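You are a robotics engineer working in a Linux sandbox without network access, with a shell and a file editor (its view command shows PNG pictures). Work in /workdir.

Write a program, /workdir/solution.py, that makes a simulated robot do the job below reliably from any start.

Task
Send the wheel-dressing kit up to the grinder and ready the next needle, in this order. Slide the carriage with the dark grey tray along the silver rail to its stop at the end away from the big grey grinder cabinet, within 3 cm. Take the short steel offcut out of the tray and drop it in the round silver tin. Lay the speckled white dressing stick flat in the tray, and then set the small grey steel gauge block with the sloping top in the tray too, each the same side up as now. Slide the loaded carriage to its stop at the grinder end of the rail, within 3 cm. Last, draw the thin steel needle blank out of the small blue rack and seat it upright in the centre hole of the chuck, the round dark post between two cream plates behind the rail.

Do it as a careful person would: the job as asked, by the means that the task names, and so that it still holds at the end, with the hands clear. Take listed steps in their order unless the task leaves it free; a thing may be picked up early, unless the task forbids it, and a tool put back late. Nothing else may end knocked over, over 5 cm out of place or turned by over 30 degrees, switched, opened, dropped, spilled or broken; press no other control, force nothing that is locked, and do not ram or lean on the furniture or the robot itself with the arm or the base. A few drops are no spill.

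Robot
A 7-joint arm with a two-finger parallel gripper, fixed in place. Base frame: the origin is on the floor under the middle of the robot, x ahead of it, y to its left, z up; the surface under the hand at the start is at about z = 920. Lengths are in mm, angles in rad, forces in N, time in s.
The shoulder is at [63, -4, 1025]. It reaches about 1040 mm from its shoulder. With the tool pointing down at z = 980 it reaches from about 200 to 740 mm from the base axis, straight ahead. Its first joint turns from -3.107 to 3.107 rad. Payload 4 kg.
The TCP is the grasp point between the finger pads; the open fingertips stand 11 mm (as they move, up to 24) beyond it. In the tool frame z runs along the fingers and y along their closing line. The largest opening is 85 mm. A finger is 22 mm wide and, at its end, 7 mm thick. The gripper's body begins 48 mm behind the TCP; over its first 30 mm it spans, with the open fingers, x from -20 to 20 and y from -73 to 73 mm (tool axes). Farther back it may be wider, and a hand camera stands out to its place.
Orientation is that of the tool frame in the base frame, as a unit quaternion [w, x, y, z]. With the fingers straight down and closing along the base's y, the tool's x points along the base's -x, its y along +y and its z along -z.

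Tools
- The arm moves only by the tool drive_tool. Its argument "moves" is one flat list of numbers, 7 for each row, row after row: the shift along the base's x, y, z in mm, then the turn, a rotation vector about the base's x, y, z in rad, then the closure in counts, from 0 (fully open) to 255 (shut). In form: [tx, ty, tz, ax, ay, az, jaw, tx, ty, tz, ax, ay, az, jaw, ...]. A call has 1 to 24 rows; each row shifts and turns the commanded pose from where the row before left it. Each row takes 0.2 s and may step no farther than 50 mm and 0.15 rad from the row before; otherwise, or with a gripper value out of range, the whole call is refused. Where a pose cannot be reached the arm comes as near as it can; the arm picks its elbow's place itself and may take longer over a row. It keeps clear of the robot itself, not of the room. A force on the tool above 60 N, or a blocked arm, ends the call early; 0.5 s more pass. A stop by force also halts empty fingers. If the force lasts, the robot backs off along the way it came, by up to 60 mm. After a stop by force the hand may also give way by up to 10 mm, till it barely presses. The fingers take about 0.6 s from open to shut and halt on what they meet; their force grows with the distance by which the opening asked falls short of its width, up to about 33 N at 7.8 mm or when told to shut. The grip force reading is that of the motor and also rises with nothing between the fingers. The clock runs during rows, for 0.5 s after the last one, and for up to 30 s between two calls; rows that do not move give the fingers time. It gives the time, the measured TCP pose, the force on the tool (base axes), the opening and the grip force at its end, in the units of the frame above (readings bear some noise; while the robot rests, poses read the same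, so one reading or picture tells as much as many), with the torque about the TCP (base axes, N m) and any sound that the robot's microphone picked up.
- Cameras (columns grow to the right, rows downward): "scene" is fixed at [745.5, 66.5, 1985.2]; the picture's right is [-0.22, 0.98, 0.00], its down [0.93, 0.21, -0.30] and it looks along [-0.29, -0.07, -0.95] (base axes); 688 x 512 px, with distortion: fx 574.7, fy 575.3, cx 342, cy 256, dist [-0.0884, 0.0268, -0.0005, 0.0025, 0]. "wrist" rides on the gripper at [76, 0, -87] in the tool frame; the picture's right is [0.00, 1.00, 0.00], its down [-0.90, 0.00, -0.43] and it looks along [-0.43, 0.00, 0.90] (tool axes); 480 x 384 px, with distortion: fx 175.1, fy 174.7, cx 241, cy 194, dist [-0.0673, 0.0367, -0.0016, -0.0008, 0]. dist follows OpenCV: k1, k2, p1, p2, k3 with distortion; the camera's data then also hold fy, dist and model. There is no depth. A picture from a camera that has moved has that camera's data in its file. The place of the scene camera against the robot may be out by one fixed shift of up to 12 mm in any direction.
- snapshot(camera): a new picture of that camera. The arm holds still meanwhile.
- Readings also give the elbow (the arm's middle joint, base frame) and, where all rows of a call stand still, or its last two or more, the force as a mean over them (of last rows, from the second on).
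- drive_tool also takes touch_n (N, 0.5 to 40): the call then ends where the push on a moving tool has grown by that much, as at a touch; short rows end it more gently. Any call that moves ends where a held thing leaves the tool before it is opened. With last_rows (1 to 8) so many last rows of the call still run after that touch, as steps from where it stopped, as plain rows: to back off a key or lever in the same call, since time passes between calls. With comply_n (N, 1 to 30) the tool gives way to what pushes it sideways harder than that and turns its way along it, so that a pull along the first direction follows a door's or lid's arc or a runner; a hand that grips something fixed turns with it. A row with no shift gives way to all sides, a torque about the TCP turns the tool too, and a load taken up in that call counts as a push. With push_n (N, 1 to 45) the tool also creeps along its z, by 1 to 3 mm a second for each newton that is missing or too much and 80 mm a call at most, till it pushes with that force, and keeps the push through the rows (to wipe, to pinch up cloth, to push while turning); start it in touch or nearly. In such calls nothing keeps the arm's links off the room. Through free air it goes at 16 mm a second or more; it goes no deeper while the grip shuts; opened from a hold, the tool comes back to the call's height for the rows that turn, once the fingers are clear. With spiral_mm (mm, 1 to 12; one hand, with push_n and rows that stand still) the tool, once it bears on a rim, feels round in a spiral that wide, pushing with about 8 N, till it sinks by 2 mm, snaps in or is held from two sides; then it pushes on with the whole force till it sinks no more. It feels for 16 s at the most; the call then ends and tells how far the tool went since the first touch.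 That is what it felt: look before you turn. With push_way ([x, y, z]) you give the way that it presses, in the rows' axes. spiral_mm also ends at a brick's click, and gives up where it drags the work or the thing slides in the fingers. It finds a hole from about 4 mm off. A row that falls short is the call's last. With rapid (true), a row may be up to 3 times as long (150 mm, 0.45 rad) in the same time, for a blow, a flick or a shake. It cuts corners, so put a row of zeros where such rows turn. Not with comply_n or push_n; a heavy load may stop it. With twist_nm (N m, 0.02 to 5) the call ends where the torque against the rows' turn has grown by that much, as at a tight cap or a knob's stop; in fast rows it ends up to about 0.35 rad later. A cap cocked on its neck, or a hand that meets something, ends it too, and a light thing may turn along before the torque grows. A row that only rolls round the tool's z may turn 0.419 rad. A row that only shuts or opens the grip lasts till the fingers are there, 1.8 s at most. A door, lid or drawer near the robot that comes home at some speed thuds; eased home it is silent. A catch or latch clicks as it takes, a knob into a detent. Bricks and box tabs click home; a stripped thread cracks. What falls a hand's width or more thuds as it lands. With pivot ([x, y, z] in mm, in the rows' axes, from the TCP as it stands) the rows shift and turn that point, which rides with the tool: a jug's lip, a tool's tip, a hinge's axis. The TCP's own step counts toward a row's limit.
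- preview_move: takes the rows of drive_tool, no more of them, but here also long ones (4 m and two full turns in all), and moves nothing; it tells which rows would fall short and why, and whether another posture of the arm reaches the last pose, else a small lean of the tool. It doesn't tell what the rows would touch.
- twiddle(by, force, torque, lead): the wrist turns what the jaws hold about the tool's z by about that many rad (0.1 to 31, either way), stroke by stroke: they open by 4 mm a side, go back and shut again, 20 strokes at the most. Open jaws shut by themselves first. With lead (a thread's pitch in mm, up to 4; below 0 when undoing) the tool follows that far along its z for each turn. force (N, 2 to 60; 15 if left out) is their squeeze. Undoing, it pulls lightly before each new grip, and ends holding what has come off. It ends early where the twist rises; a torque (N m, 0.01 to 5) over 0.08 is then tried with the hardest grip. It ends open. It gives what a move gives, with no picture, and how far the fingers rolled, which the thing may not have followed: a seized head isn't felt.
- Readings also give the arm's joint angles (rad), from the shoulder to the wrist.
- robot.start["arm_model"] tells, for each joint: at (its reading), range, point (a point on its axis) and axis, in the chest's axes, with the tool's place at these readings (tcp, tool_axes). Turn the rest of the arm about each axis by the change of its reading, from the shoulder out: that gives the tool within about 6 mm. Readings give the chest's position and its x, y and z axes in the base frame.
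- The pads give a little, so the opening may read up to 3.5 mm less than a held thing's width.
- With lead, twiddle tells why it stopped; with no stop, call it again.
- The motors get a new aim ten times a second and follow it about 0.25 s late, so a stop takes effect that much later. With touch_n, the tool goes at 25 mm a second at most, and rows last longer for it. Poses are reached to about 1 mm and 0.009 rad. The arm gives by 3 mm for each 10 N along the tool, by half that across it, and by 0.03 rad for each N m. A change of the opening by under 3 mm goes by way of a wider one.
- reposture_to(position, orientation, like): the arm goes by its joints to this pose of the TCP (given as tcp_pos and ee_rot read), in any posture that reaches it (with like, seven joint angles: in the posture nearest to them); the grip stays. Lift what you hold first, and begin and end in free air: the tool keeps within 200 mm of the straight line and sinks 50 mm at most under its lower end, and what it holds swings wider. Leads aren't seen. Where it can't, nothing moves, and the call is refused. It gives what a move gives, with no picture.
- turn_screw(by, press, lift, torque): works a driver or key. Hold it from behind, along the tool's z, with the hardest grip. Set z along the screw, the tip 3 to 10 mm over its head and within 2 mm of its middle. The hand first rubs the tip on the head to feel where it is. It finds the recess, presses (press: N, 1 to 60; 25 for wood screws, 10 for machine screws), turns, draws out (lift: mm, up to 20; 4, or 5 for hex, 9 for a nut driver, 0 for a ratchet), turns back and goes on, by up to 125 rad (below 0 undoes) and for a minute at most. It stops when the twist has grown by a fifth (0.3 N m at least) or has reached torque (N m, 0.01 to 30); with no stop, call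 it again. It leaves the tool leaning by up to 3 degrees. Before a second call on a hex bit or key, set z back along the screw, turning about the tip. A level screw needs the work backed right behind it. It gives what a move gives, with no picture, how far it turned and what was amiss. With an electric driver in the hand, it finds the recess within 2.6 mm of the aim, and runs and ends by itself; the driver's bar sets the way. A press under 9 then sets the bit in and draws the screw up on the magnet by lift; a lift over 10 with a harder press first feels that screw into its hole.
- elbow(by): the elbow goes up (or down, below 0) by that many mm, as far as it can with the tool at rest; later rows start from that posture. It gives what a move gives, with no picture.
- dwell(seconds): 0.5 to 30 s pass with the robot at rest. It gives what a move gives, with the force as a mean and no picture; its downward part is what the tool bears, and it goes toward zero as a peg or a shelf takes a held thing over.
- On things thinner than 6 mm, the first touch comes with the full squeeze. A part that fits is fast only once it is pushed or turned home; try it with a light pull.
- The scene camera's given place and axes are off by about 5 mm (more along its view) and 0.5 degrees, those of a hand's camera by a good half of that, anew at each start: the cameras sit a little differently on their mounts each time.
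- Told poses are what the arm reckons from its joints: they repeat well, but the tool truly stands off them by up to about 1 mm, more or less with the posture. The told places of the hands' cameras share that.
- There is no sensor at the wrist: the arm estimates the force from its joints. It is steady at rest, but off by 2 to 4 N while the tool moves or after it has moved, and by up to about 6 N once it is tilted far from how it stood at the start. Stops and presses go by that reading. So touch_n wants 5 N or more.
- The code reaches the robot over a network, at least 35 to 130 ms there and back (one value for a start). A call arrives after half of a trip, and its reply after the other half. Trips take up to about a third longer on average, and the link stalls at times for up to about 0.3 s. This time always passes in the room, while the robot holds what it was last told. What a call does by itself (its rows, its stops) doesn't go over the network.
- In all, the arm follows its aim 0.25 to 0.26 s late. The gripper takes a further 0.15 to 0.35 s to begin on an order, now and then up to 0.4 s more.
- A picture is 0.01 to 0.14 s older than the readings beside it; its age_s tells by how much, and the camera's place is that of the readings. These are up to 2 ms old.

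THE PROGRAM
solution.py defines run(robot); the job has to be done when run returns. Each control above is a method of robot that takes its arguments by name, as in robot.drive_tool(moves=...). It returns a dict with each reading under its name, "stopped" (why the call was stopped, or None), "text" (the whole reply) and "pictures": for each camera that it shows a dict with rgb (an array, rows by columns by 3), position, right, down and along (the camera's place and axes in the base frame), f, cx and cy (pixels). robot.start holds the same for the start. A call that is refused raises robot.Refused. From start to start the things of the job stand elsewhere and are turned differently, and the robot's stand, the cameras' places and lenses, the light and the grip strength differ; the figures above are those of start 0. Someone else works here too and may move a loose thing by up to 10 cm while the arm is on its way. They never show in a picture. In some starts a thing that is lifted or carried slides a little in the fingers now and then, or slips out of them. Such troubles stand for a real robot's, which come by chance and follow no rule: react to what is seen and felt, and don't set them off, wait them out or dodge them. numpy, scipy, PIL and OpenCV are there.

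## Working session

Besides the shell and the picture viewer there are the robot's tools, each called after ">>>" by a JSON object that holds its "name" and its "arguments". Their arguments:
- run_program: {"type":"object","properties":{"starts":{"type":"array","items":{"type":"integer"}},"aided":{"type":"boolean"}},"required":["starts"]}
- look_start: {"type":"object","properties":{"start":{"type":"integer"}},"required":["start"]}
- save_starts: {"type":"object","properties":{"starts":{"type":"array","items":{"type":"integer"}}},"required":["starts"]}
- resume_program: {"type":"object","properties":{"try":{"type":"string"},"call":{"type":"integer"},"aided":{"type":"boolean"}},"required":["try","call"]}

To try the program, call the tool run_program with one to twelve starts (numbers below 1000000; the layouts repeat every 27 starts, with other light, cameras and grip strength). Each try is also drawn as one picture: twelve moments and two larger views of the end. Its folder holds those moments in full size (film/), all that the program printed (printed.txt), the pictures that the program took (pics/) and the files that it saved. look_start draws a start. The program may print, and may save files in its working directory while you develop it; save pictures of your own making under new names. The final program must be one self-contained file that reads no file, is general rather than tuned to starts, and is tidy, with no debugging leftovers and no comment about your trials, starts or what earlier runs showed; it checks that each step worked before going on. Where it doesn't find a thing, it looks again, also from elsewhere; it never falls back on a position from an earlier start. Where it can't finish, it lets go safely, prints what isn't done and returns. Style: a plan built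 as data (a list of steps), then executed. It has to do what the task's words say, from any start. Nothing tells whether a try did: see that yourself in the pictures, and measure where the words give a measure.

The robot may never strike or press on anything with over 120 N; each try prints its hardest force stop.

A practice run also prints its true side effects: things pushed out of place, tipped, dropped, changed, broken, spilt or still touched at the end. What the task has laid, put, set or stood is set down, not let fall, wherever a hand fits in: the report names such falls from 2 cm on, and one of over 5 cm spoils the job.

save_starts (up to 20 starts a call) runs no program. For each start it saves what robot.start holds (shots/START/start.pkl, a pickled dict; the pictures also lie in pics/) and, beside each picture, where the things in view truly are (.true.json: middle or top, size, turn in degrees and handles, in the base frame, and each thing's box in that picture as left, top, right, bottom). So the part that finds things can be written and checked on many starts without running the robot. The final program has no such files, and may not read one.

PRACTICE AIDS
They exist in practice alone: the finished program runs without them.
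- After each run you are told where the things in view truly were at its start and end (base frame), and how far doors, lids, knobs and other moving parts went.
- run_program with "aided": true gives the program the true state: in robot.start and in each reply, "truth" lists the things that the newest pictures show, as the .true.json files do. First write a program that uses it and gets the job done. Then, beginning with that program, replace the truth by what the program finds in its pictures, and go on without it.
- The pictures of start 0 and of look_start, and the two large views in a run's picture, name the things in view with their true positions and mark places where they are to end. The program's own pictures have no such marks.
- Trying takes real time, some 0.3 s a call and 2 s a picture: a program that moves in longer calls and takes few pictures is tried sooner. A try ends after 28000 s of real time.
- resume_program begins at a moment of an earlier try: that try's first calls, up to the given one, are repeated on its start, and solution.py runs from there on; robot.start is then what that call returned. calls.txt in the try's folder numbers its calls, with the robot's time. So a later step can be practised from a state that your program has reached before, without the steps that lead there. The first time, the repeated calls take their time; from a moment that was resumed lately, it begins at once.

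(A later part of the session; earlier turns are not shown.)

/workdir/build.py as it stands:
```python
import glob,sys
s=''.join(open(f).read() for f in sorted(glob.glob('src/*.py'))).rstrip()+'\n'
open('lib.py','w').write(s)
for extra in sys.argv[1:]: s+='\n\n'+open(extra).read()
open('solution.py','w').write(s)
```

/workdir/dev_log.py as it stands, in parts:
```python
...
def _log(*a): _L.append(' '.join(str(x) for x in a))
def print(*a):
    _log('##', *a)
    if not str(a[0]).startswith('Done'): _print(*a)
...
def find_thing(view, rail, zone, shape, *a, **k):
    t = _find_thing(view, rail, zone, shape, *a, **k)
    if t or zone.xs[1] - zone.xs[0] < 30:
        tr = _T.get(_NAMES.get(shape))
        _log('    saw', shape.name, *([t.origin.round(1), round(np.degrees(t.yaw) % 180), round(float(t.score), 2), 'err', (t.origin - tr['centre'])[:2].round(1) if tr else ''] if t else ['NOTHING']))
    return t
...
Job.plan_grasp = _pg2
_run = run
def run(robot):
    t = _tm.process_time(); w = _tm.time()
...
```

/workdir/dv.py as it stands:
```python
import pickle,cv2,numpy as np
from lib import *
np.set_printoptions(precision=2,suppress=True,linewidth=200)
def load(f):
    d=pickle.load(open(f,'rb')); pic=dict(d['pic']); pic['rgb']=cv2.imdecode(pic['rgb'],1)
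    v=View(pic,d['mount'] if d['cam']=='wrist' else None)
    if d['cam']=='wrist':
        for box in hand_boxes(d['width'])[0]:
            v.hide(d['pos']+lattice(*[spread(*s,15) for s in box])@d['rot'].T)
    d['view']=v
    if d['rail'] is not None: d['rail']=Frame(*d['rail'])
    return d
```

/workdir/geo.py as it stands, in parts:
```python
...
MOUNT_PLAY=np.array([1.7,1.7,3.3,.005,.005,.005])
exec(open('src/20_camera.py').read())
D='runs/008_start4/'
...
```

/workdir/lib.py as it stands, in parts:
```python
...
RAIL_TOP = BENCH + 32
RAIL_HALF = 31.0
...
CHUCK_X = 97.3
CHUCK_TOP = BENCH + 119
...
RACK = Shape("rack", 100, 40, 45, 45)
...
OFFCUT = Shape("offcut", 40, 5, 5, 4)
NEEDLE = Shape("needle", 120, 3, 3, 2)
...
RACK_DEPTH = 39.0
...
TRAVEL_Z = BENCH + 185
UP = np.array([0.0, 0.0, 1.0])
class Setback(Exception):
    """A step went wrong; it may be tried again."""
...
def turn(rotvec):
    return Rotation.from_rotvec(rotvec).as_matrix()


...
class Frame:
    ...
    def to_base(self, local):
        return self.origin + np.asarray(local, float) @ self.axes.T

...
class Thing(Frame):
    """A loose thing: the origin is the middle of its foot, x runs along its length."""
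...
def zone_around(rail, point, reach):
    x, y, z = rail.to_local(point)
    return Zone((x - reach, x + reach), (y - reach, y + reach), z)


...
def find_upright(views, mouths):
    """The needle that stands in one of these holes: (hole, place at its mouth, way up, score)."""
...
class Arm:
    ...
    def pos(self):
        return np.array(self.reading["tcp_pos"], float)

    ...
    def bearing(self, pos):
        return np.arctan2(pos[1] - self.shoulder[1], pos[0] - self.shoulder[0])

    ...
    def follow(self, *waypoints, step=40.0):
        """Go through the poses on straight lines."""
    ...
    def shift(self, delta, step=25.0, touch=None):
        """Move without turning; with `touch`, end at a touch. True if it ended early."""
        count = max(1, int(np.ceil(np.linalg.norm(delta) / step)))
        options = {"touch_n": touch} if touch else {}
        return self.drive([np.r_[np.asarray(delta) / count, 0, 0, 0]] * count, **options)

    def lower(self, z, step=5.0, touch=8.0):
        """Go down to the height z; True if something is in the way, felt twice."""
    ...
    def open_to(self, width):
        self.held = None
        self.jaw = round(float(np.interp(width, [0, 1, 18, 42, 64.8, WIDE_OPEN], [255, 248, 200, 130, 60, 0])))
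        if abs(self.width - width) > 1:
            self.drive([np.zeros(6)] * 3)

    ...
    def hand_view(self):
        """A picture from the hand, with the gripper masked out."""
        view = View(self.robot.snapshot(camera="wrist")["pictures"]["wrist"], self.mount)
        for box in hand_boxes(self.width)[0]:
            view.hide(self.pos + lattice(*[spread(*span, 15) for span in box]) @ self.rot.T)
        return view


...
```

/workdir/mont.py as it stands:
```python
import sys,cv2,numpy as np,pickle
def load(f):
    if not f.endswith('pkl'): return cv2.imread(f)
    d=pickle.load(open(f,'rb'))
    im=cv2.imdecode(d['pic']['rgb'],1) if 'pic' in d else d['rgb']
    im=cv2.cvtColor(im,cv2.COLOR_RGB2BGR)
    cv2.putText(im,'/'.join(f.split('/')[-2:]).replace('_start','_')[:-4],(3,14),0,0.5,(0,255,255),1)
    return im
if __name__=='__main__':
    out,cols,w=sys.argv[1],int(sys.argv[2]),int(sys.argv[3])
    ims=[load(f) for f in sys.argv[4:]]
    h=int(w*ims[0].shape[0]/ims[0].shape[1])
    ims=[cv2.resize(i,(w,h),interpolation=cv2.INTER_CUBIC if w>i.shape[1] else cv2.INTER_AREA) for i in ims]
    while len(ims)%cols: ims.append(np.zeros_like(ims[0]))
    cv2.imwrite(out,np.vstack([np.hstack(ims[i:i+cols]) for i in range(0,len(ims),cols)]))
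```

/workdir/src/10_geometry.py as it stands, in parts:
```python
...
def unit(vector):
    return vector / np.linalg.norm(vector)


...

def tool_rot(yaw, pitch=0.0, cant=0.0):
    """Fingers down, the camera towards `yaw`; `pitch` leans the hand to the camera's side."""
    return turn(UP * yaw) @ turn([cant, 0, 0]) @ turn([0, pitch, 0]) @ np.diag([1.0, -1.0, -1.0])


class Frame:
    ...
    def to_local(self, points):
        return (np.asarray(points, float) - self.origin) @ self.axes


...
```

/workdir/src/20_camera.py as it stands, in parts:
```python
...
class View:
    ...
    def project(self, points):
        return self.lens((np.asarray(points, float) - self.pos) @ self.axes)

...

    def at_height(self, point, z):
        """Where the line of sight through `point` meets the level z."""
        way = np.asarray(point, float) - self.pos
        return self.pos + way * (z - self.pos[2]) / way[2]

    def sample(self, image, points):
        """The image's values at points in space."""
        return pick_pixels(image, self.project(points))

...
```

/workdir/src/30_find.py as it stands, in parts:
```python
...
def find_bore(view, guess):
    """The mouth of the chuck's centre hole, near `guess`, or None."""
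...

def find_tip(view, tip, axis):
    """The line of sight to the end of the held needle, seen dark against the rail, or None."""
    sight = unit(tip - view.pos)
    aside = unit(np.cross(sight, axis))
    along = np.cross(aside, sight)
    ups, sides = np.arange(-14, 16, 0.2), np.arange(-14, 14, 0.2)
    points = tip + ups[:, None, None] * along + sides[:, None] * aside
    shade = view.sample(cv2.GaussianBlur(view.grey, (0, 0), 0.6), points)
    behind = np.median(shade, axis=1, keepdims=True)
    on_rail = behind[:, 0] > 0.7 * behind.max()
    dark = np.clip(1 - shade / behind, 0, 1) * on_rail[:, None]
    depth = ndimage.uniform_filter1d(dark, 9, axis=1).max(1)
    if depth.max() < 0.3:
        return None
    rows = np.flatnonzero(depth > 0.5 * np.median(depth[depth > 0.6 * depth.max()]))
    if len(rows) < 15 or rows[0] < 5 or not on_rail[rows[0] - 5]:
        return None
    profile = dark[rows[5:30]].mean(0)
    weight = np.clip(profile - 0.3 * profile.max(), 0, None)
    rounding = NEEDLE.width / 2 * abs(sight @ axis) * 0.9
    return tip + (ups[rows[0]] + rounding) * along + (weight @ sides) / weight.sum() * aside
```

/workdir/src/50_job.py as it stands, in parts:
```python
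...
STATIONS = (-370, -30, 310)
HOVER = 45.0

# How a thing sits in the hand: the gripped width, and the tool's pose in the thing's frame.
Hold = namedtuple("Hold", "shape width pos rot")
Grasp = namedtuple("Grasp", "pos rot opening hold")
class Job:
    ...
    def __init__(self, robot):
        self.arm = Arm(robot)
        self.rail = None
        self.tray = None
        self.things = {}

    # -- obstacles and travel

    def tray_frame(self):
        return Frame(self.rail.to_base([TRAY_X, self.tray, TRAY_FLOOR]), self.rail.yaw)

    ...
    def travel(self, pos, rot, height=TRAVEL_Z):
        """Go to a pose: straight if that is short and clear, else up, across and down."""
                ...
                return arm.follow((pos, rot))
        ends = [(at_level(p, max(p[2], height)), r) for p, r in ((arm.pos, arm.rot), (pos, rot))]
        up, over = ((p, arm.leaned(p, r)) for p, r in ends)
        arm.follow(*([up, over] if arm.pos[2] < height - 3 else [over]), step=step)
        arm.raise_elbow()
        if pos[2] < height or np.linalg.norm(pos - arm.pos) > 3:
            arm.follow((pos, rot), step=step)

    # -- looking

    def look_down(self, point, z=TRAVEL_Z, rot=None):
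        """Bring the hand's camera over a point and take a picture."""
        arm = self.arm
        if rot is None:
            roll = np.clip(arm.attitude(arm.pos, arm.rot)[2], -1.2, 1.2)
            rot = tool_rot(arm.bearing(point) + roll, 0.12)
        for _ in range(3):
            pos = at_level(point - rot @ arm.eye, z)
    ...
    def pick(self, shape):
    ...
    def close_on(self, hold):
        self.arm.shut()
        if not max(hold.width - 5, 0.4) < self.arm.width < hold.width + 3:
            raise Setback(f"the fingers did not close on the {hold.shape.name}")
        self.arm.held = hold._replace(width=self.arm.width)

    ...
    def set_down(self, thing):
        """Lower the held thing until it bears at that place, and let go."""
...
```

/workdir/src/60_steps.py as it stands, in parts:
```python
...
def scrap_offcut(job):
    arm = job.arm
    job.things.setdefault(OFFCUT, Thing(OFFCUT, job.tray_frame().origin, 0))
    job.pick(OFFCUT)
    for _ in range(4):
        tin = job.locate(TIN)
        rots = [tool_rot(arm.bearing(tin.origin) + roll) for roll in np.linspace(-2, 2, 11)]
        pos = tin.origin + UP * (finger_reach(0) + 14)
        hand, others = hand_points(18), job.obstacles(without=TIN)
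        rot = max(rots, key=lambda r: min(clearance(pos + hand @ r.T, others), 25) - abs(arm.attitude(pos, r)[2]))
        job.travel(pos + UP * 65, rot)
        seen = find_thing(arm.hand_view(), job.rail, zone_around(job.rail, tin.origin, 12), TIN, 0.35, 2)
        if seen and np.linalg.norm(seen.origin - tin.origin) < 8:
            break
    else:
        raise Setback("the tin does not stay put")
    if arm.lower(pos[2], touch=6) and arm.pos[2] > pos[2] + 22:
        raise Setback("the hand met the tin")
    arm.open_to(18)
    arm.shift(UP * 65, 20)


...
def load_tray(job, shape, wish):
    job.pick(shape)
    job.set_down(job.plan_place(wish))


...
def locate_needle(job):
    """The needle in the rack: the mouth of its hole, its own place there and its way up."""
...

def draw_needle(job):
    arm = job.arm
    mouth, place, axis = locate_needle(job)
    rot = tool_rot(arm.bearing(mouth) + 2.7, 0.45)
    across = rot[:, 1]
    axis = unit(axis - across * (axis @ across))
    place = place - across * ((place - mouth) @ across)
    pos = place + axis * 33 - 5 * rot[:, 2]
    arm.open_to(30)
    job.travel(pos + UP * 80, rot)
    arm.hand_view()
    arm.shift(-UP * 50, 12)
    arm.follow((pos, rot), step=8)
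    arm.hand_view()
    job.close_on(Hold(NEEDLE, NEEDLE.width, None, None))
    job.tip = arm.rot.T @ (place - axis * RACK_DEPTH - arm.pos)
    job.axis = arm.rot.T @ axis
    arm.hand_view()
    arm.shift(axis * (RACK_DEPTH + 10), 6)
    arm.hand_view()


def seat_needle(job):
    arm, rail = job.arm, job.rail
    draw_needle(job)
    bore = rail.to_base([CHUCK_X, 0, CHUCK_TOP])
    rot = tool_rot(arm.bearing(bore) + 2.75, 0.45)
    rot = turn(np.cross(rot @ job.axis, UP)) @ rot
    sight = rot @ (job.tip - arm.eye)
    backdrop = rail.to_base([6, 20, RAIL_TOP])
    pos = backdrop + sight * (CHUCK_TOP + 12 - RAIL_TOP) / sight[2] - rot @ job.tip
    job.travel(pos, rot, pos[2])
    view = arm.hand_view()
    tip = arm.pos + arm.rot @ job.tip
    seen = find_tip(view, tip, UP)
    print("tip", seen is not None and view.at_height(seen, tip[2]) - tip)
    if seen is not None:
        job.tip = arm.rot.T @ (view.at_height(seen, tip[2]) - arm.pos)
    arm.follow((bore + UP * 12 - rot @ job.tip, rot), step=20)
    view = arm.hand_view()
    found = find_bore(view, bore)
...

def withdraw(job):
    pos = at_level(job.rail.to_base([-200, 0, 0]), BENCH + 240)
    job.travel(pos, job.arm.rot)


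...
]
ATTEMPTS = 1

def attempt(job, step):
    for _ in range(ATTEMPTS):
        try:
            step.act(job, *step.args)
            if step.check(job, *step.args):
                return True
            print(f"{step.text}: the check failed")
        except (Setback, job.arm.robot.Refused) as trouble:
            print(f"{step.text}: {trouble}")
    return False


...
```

>>> {"name": "run_program", "arguments": {"starts": [0], "aided": true}}

```text
start 0: the program ran to its end; ended at 78 s after 43 calls; force stops 0; side effects: none; picture: runs/011_start0/film.png
truly, at the start (base frame, mm): shuttle carriage middle [633.0, -150.0, 978.0], slid to 250.0 (shut 0.0, open 600.0); steel offcut middle [630.0, -170.0, 986.0], turned 0.0 degrees; scrap tin middle [359.0, -264.0, 945.0], turned -109.0 degrees; white dressing stick middle [429.0, 349.0, 932.0], turned -175.0 degrees; shuttle tray top [631.0, -150.0, 984.0], turned -90.0 degrees; angle gauge block middle [420.0, 100.0, 932.0], turned -128.0 degrees; needle blank middle [416.0, 6.0, 986.0], turned -90.0 degrees; index chuck bore top [735.0, 117.0, 1000.0], turned -90.0 degrees; blue needle rack middle [450.0, 8.0, 942.0], turned 0.0 degrees; white index wheel middle [704.0, 318.0, 975.0], turned to 0.0 degrees (shut 0.0, open 240.0); index chuck middle [735.0, 117.0, 1006.0], turned to 0.0 degrees (shut 0.0, open 240.0); banded card pack middle [452.0, 595.0, 957.0], turned -90.0 degrees; card holder middle [450.0, 595.0, 950.0], turned -90.0 degrees
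truly, at the end (base frame, mm): shuttle carriage middle [633.0, -150.0, 978.0], slid to 250.0 (shut 0.0, open 600.0); steel offcut middle [630.0, -170.0, 986.0], turned 0.0 degrees; scrap tin middle [359.0, -264.0, 945.0], turned -109.0 degrees; white dressing stick middle [429.0, 349.0, 932.0], turned -175.0 degrees; shuttle tray top [631.0, -150.0, 984.0], turned -90.0 degrees; angle gauge block middle [420.0, 100.0, 932.0], turned -128.0 degrees; needle blank middle [676.0, 89.0, 958.0], turned 173.0 degrees; index chuck bore top [735.0, 117.0, 1000.0], turned -90.0 degrees; blue needle rack middle [451.0, 7.0, 942.0], turned 0.0 degrees; index chuck middle [735.0, 117.0, 1006.0], turned to 0.0 degrees (shut 0.0, open 240.0); needle pallet middle [760.0, -71.0, 1176.0], turned -91.0 degrees; needle pallet middle [760.0, -72.0, 1135.0], turned -90.0 degrees; needle pallet middle [761.0, -73.0, 1155.0], turned -90.0 degrees; needle pallet middle [761.0, -72.0, 1196.0], turned -90.0 degrees; needle pallet middle [761.0, -71.0, 1114.0], turned -91.0 degrees; white index wheel middle [704.0, 318.0, 975.0], turned to 0.0 degrees (shut 0.0, open 240.0)
truly, parts that move: shuttle carriage slides from 0 (shut) to 600 (open) mm: 250 at the start, 250 to 250 on the way, 250 at the end; white index wheel turns from 0 (shut) to 240 (open) degrees: 0 at the start, 0 to 0 on the way, 0 at the end; index chuck turns from 0 (shut) to 240 (open) degrees: 0 at the start, 0 to 0 on the way, 0 at the end; speed switch turns from 0 (shut) to 90 (open) degrees: 0 at the start, 0 to 0 on the way, 0 at the end; start button slides from 0 (shut) to 4 (open) mm: -0 at the start, -0 to -0 on the way, -0 at the end; mode switch turns from 0 (shut) to 90 (open) degrees: 0 at the start, 0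 to 0 on the way, 0 at the end
tip False
bore [ 737.61  120.94 1039.  ] [ 735.4   115.88 1039.  ]
miss [-2.78 -4.49 -8.4 ]
miss [ 0.02  0.01 -0.6 ]
blocked True [-0.12 -0.01  0.3 ]
chest axes: [[1.0, 0.0, 0.0002], [0.0, 1.0, 0.0001], [-0.0002, -0.0001, 1.0]] [-1.57 -1.55 -0.54]
seated [-2.82  0.59 -0.67]
```

```bash
cd /workdir && R=runs/011_start0; sed -n '24,$p' $R/log.txt | cut -c1-220; python3 mont.py v/m.png 3 480 $(ls $R/v*.pkl | tail -n +9)
```

```text
17 snap wrist
18 drive 3 [0. 0. 0.] 165  t 31.5 p [520.2, -10.8, 1090.4] F [0.7, -1.6, 0.7] w 30.4 q3 0.091 
19 drive 13 [-104.7   17.1   14.6] 165  t 34.7 p [415.2, 5.9, 1104.6] F [1.6, -0.4, 2.5] w 30.4 q3 -0.094 
20 drive 2 [  0.3   0.4 -22.1] 165  t 35.8 p [415.6, 6.4, 1082.7] F [1.6, -0.5, 3.3] w 30.4 q3 -0.101 
21 snap wrist
22 drive 5 [  0.   0. -50.] 165  t 37.4 p [415.3, 6.3, 1032.3] F [-0.3, -1.2, 2.1] w 30.4 q3 -0.115 
23 drive 5 [  0.2  -0.  -29.8] 165  t 39.0 p [415.2, 6.0, 1002.7] F [0.7, -1.0, 2.2] w 30.4 q3 -0.119 
24 snap wrist
25 drive 4 [0. 0. 0.] 255  t 40.8 p [415.1, 5.9, 1002.7] F [0.6, -0.8, 2.0] w 3.2 q3 -0.119 
26 snap wrist (' blank', [416.0, 5.0, 986.0], -90.0, 3)
27 drive 9 [ 2.5 -1.1 48.9] 255  t 43.2 p [418.3, 5.1, 1051.7] F [0.7, -0.1, -0.5] w 3.2 q3 -0.098 
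28 snap wrist (' blank', [419.0, 5.0, 1035.0], -90.0, 3)
29 drive 15 [132.1 155.6  75.9] 255  t 46.9 p [549.9, 161.4, 1127.0] F [-1.3, -1.6, 0.9] w 3.2 q3 -0.23 
30 snap wrist (' blank', [552.0, 161.0, 1111.0], -78.0, 0)
## tip False
31 drive 11 [185.1 -40.4   0.6] 255  t 49.7 p [735.2, 120.8, 1128.0] F [0.9, 0.1, 0.9] w 3.2 q3 -0.208 
32 snap wrist (' blank', [737.0, 120.0, 1111.0], -78.0, 1)
## bore [ 737.61  120.94 1039.  ] [ 735.4   115.88 1039.  ]
## miss [-2.78 -4.49 -8.4 ]
33 drive 3 [-2.8 -4.5 -8.4] 255  t 51.0 p [732.4, 116.3, 1120.2] F [0.5, 0.6, 1.8] w 3.2 q3 -0.208 
## miss [ 0.02  0.01 -0.6 ]
34 snap wrist (' blank', [735.0, 116.0, 1103.0], -78.0, 1)
35 drive 12 [  0.   0. -12.] 255 {'touch_n': 6} t 53.8 p [732.3, 116.3, 1115.9] F [0.1, 0.4, 2.4] w 3.2 q3 -0.209 stopped in row 11: the force on the tool changed by as much 
## blocked True [-0.12 -0.01  0.3 ]
36 snap wrist (' blank', [734.0, 116.0, 1099.0], -78.0, 1)
37 drive 2 [0. 0. 0.] 255 {'push_n': 8, 'spiral_mm': 3, 'push_way': [0, 0, -1]} t 71.1 p [729.6, 115.3, 1115.0] F [1.8, -3.1, 8.2] w 3.2 q3 -0.209 
## chest axes: [[1.0, 0.0, 0.0002], [0.0, 1.0, 0.0001], [-0.0002, -0.0001, 1.0]] [-1.57 -1.55 -0.54]
38 drive 20 [  0.   0. -40.] 255 {'touch_n': 8} t 72.7 p [728.8, 116.8, 1114.9] F [0.6, -0.7, 1.2] w 3.2 q3 -0.223 stopped in row 5: the force on the tool changed by as much a
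## seated [-2.82  0.59 -0.67]
39 snap wrist (' blank', [730.0, 116.0, 1098.0], -76.0, 9)
40 drive 3 [0. 0. 0.] 180  t 74.3 p [728.6, 117.9, 1114.0] F [0.9, -0.3, 0.6] w 24.8 q3 -0.225 
41 drive 6 [-40.2   8.7  74.4] 180  t 76.1 p [688.7, 126.7, 1188.4] F [0.9, -0.5, 0.7] w 24.8 q3 -0.239 
42 snap wrist
## Done: seat the needle in the chuck
43 drive 8 [-248.4   -5.6  -28.4] 180  t 78.3 p [439.2, 120.4, 1159.8] F [1.3, -0.3, 0.2] w 24.8 q3 -0.318 
## Done: take the hand away
cpu 9.460601931000001 wall 87.59932374954224 rail (array([737.61, 120.94,   0.  ]), -0.0006261018903773586) -279.0 [-0.87  1.18 -2.25  0.   -0.   -0.  ]
```

View /workdir/v/m.png

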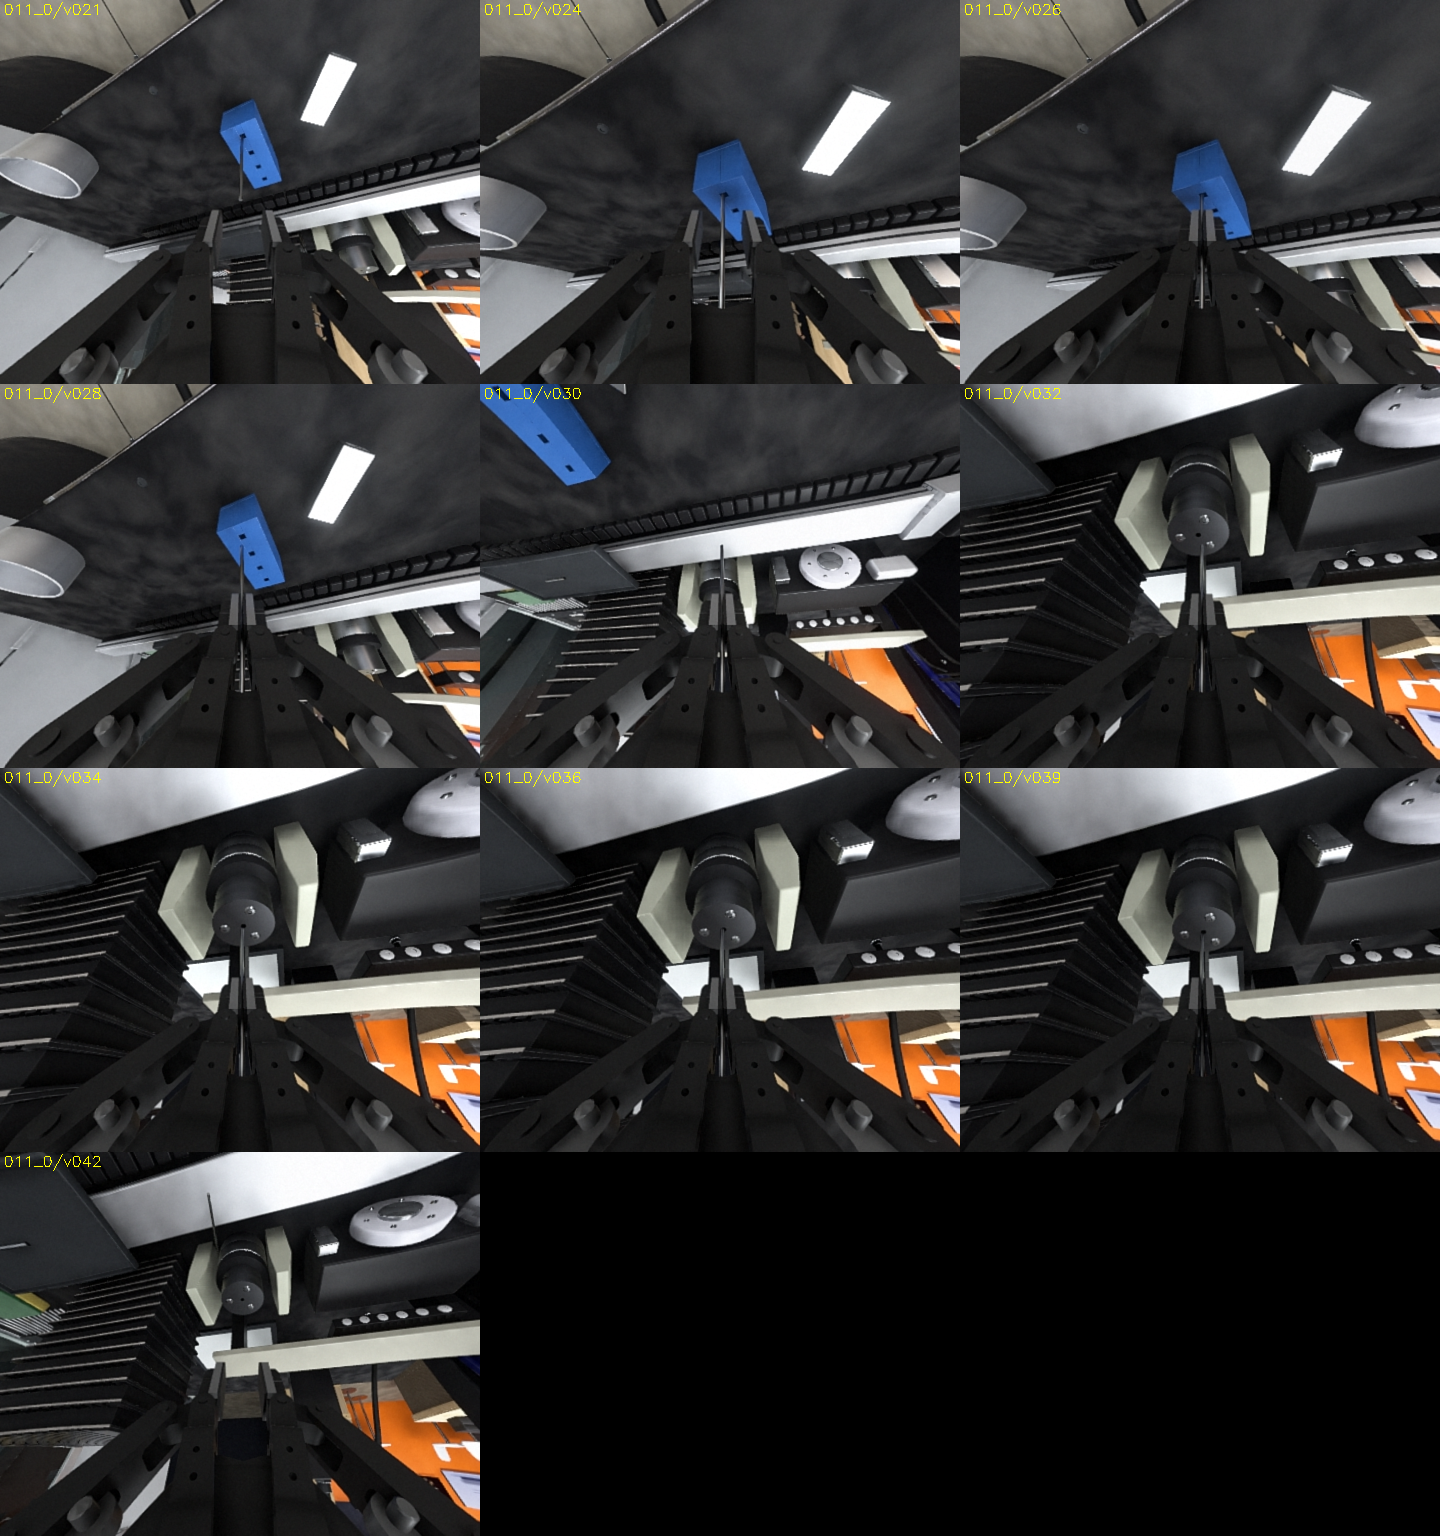

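```bash
cd /workdir && cat > zoom.py <<'E'
import sys,cv2,numpy as np
from mont import load
out,cols,cx,cy,r,k=sys.argv[1],*map(int,sys.argv[2:7]); g=float(sys.argv[7])
ims=[]
for f in sys.argv[8:]:
    im=load(f)[cy-r:cy+r,cx-r:cx+r]
    im=cv2.resize((255*(im/255)**g).astype(np.uint8),None,fx=k,fy=k,interpolation=cv2.INTER_CUBIC)
    cv2.putText(im,'/'.join(f.split('/')[-2:]).replace('_start','_')[:-4],(3,14),0,0.5,(0,255,255),1); ims.append(im)
while len(ims)%cols: ims.append(np.zeros_like(ims[0]))
cv2.imwrite(out,np.vstack([np.hstack(ims[i:i+cols]) for i in range(0,len(ims),cols)]))
E
R=runs/011_start0; python3 zoom.py v/m.png 3 241 165 30 7 0.6 $R/v028.pkl $R/v030.pkl $R/v032.pkl $R/v034.pkl $R/v036.pkl $R/v039.pkl
```

```text
(no output)
```

View /workdir/v/m.png

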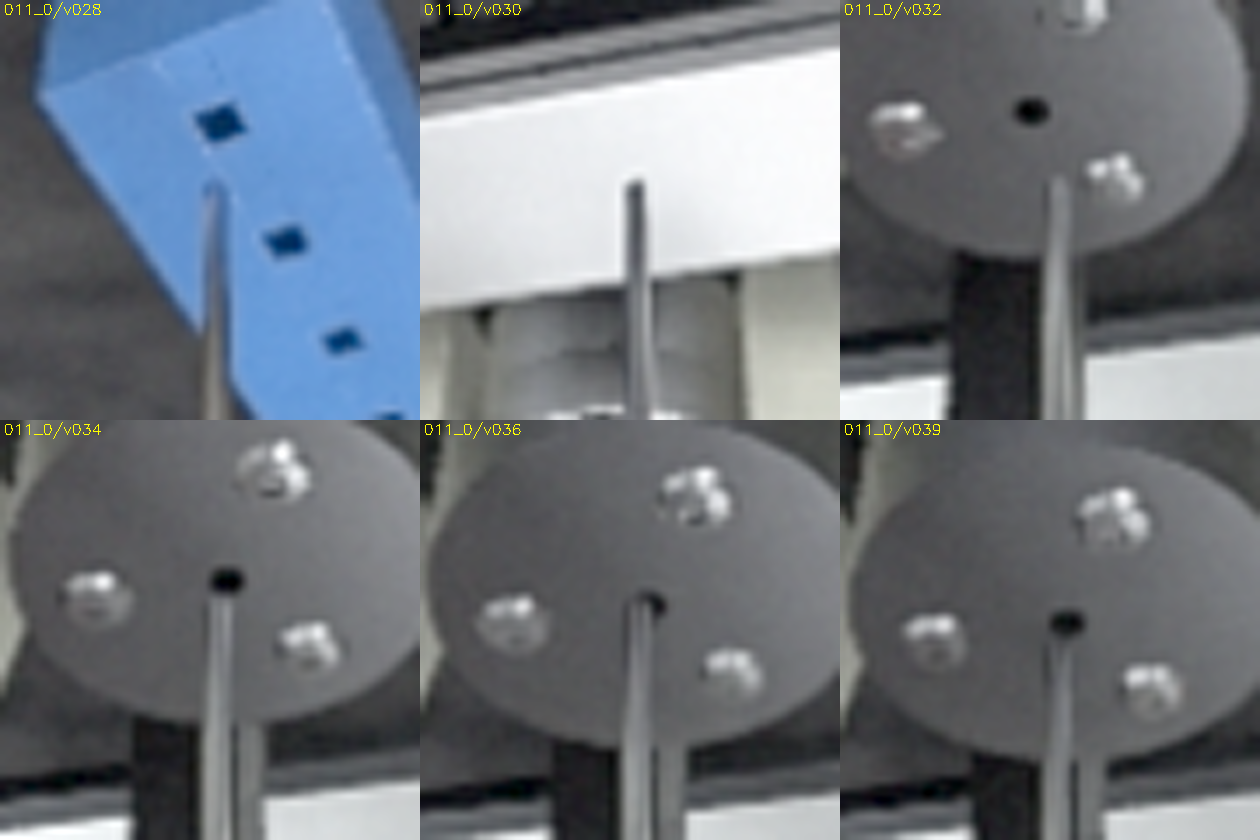

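```bash
cd /workdir && python3 - <<'E'
p='src/30_find.py'; s=open(p).read()
i=s.index("def find_tip(")
s=s[:i]+'''def find_tip(view, rail, tip):
    """A point on the line of sight to the hanging needle's end, seen dark against the rail, or None."""
    sight = unit(tip - view.pos)
    aside = unit(np.cross(sight, UP))
    along = np.cross(aside, sight)
    ups, sides = np.arange(-25, 25, 0.1), np.arange(-12, 12, 0.2)
    points = tip + ups[:, None, None] * along + sides[:, None] * aside
    on_rail = abs(rail.to_local(view.at_height(points, RAIL_TOP))[..., 0]) < RAIL_HALF - 3
    ups, points = ups[on_rail.all(1)], points[on_rail.all(1)]
    if len(ups) < 60:
        return None
    shade = view.sample(cv2.GaussianBlur(view.grey, (0, 0), 0.6), points)
    dark = 1 - shade / np.median(shade, axis=1, keepdims=True)
    near = abs(sides - sides[dark[-30:].mean(0).argmax()]) < 2.5
    depth = dark[:, near].mean(1)
    end = np.argmin(np.cumsum(depth - depth[-30:].mean() / 2))
    if depth[-30:].mean() < 0.08 or not 15 < end < len(ups) - 30:
        return None
    end = np.argmin(np.cumsum(depth - depth[end + 15:end + 45].mean() / 2))
    profile = dark[end + 10:end + 70].mean(0)
    weight = near * np.clip(profile / profile[near].max() - 0.25, 0, 0.4)
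    rounding = NEEDLE.width / 2 * abs(sight[2]) * np.pi / 4
    return tip + (ups[end] + rounding) * along + (weight @ sides) / weight.sum() * aside


'''
open(p,'w').write(s)
p='src/20_camera.py'; s=open(p).read()
s=s.replace('''    def at_height(self, point, z):
        """Where the line of sight through `point` meets the level z."""
        way = np.asarray(point, float) - self.pos
        return self.pos + way * (z - self.pos[2]) / way[2]
''','''    def at_height(self, points, z):
        """Where the lines of sight through the points meet the level z."""
        return extend_to(self.pos, points, z)
''')
open(p,'w').write(s)
p='src/10_geometry.py'; s=open(p).read()
s=s.replace('''def tool_rot(''','''def extend_to(start, points, z):
    """Where the lines from `start` through the points meet the level z."""
    way = np.asarray(points, float) - start
    return start + way * (z - start[2]) / way[..., 2:]


def tool_rot(''')
open(p,'w').write(s)
E
python3 build.py && python3 - <<'E'
from dv import *
R='runs/011_start0/'
d=load(R+'v030.pkl'); v=d['view']; print({k:d['pic'][k] for k in d['pic'] if k!='rgb'})
tip=np.array([552.3,161,1051.]); s=find_tip(v,d['rail'],tip); print(s,v.project(s),v.at_height(s,1050.4))
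t=d['rot'].T@(v.at_height(s,1050.4)-d['pos']); print(t)
for n in (32,34,36,39,42):
    d=load(R+'v%03d.pkl'%n); print(n,d['pos']+d['rot']@t,find_bore(d['view'],np.array([737.6,120.9,1039])))
E
```

```text
{'position': array([ 444.2,  184. , 1165.5]), 'right': array([0.21, 0.98, 0.  ]), 'down': array([ 0.57, -0.13,  0.81]), 'along': array([ 0.8 , -0.17, -0.58]), 'f': 175.1, 'cx': 241.0, 'cy': 194.0, 'fy': 174.7, 'dist': array([-0.07,  0.04, -0.  , -0.  ,  0.  ]), 'model': 'radial', 'age_s': 0.021}
[ 552.26  160.25 1051.1 ] [241.35 161.49] [ 552.92  160.11 1050.4 ]
[34.17 -0.7  68.63]
32 [ 738.66  119.13 1051.43] [ 735.4   115.88 1039.  ]
34 [ 735.86  114.63 1043.63] [ 735.34  116.07 1039.  ]
36 [ 735.76  114.63 1039.33] [ 735.18  116.45 1039.  ]
39 [ 733.06  115.22 1038.36] [ 735.52  115.56 1039.  ]
42 [ 692.31  125.01 1111.83] [ 735.34  115.7  1039.  ]
```

```bash
cd /workdir && python3 - <<'E'
p='src/60_steps.py'; s=open(p).read()
i=s.index("def draw_needle("); j=s.index("def withdraw(")
s=s[:i]+'''def draw_needle(job):
    """Take the needle from the side, so that the hand's camera sees its lower end."""
    arm = job.arm
    for _ in range(4):
        mouth, place, axis = locate_needle(job)
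        rot = tool_rot(arm.bearing(mouth) + 2.7, NEEDLE_PITCH)
        pos = place + axis * 33 - rot @ NEEDLE_GRIP
        arm.open_to(30)
        job.travel(pos + UP * 80, rot)
        if find_thing(arm.hand_view(), job.rail, zone_around(job.rail, job.things[RACK].origin, 4), RACK, 0.4, 1):
            break
    else:
        raise Setback("the rack does not stay put")
    across = rot[:, 1]
    axis = unit(axis - across * (axis @ across))
    place = place - across * ((place - mouth) @ across)
    pos = place + axis * 33 - rot @ NEEDLE_GRIP
    arm.shift(-UP * 50, 12)
    arm.follow((pos, rot), step=8)
    job.close_on(Hold(NEEDLE, NEEDLE.width, None, None))
    job.tip = arm.rot.T @ (place - axis * RACK_DEPTH - arm.pos)
    arm.shift(axis * (RACK_DEPTH + 10), 6)


def hang_needle(job, tip):
    """The pose in which the held needle hangs plumb with its end at `tip`."""
    arm = job.arm
    rot = tool_rot(arm.bearing(job.rail.to_base([CHUCK_X, 0, 0])) + 2.7, NEEDLE_PITCH)
    rot = turn(np.cross(rot @ unit(NEEDLE_GRIP - job.tip), UP)) @ rot
    return tip - rot @ job.tip, rot


def sight_tip(job):
    """Measure where the held needle ends, with the bright rail behind it."""
    arm = job.arm
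    for x in (8, -10, 26):
        backdrop = job.rail.to_base([x, 20, RAIL_TOP])
        sight = hang_needle(job, backdrop)[1] @ (job.tip - arm.eye)
        pos, rot = hang_needle(job, extend_to(backdrop, backdrop + sight, CHUCK_TOP + 20))
        job.travel(pos, rot, pos[2])
        view, tip = arm.hand_view(), arm.pos + arm.rot @ job.tip
        seen = find_tip(view, job.rail, tip)
        if seen is not None:
            job.tip = arm.rot.T @ (view.at_height(seen, tip[2]) - arm.pos)
            return
    raise Setback("the end of the needle cannot be made out")


def aim_needle(job):
    """Bring the needle's end just over the chuck's hole."""
    arm = job.arm
    guess = job.bore if job.bore is not None else job.rail.to_base([CHUCK_X, 0, CHUCK_TOP])
    arm.follow(hang_needle(job, guess + UP * 20), step=20)
    job.bore = find_bore(arm.hand_view(), guess)
    if job.bore is None:
        raise Setback("the chuck's hole cannot be made out")
    for _ in range(5):
        miss = job.bore + UP * 8 - (arm.pos + arm.rot @ job.tip)
        if np.linalg.norm(miss[:2]) < 0.25:
            break
        arm.shift(miss, 4)


def seat_needle(job):
    arm = job.arm
    if not arm.held:
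        draw_needle(job)
    for peck in range(6):
        if peck % 2 == 0:
            sight_tip(job)
        aim_needle(job)
        if not arm.shift(-UP * 16, 1.0, touch=6):
            arm.lower(arm.pos[2] - 40, 2.0, 7)
        tip = arm.pos + arm.rot @ job.tip
        arm.hand_view()
        if tip[2] < CHUCK_TOP - 25:
            break
        if tip[2] > CHUCK_TOP - 10:
            job.tip = arm.rot.T @ (extend_to(arm.pos + arm.rot @ arm.eye, tip, CHUCK_TOP) - arm.pos)
        arm.shift(UP * (CHUCK_TOP + 20 - tip[2]), 6)
    else:
        raise Setback("the needle does not go into the chuck")
    arm.open_to(25)
    arm.shift(-arm.rot[:, 2] * 85, 15)


def needle_seated(job):
    return find_upright([job.arm.hand_view()], [job.bore])[3] > 0.25


'''+s[j:]
s=s.replace('''    job.things.setdefault(OFFCUT, Thing(OFFCUT, job.tray_frame().origin, 0))
    job.pick(OFFCUT)
''','''    if not arm.held:
        job.things.setdefault(OFFCUT, Thing(OFFCUT, job.tray_frame().origin, 0))
        job.pick(OFFCUT)
''')
s=s.replace('''    job.pick(shape)
    job.set_down(''','''    if not job.arm.held:
        job.pick(shape)
    job.set_down(''')
s=s.replace("ATTEMPTS = 1","ATTEMPTS = 3")
s=s.replace('''            print(f"{step.text}: {trouble}")
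''','''            print(f"{step.text}: {trouble}")
        job.back_off()
''')
open(p,'w').write(s)
p='src/50_job.py'; s=open(p).read()
s=s.replace('''        self.things = {}
''','''        self.things = {}
        self.bore = None
        self.tip = None
''',1)
s=s.replace('''    # -- looking
''','''    def back_off(self):
        """After a setback: loosen an idle grip and rise."""
        arm = self.arm
        if not arm.held and arm.jaw == 255:
            arm.open_to(arm.width + 10)
        if arm.pos[2] < TRAVEL_Z - HOVER:
            arm.shift(UP * HOVER)

    # -- looking
''')
s=s.replace("HOVER = 45.0\n","HOVER = 45.0\nNEEDLE_PITCH = 0.45\nNEEDLE_GRIP = np.array([0.0, 0.0, 5.0])\n")
open(p,'w').write(s)
p='dev_log.py'; s=open(p).read()
s=s.replace("_run = run\n",'''def _wrap(name):
    f = globals()[name]
    def g(*a, **k):
        r = f(*a, **k); _log('   ', name, r, 'tip', _J[0].tip); return r
    globals()[name] = g
for _n in 'find_tip find_bore find_upright sight_tip aim_needle find_tray'.split(): _wrap(_n)
_run = run
''')
open(p,'w').write(s)
E
python3 build.py dev_log.py
```

```text
(no output)
```

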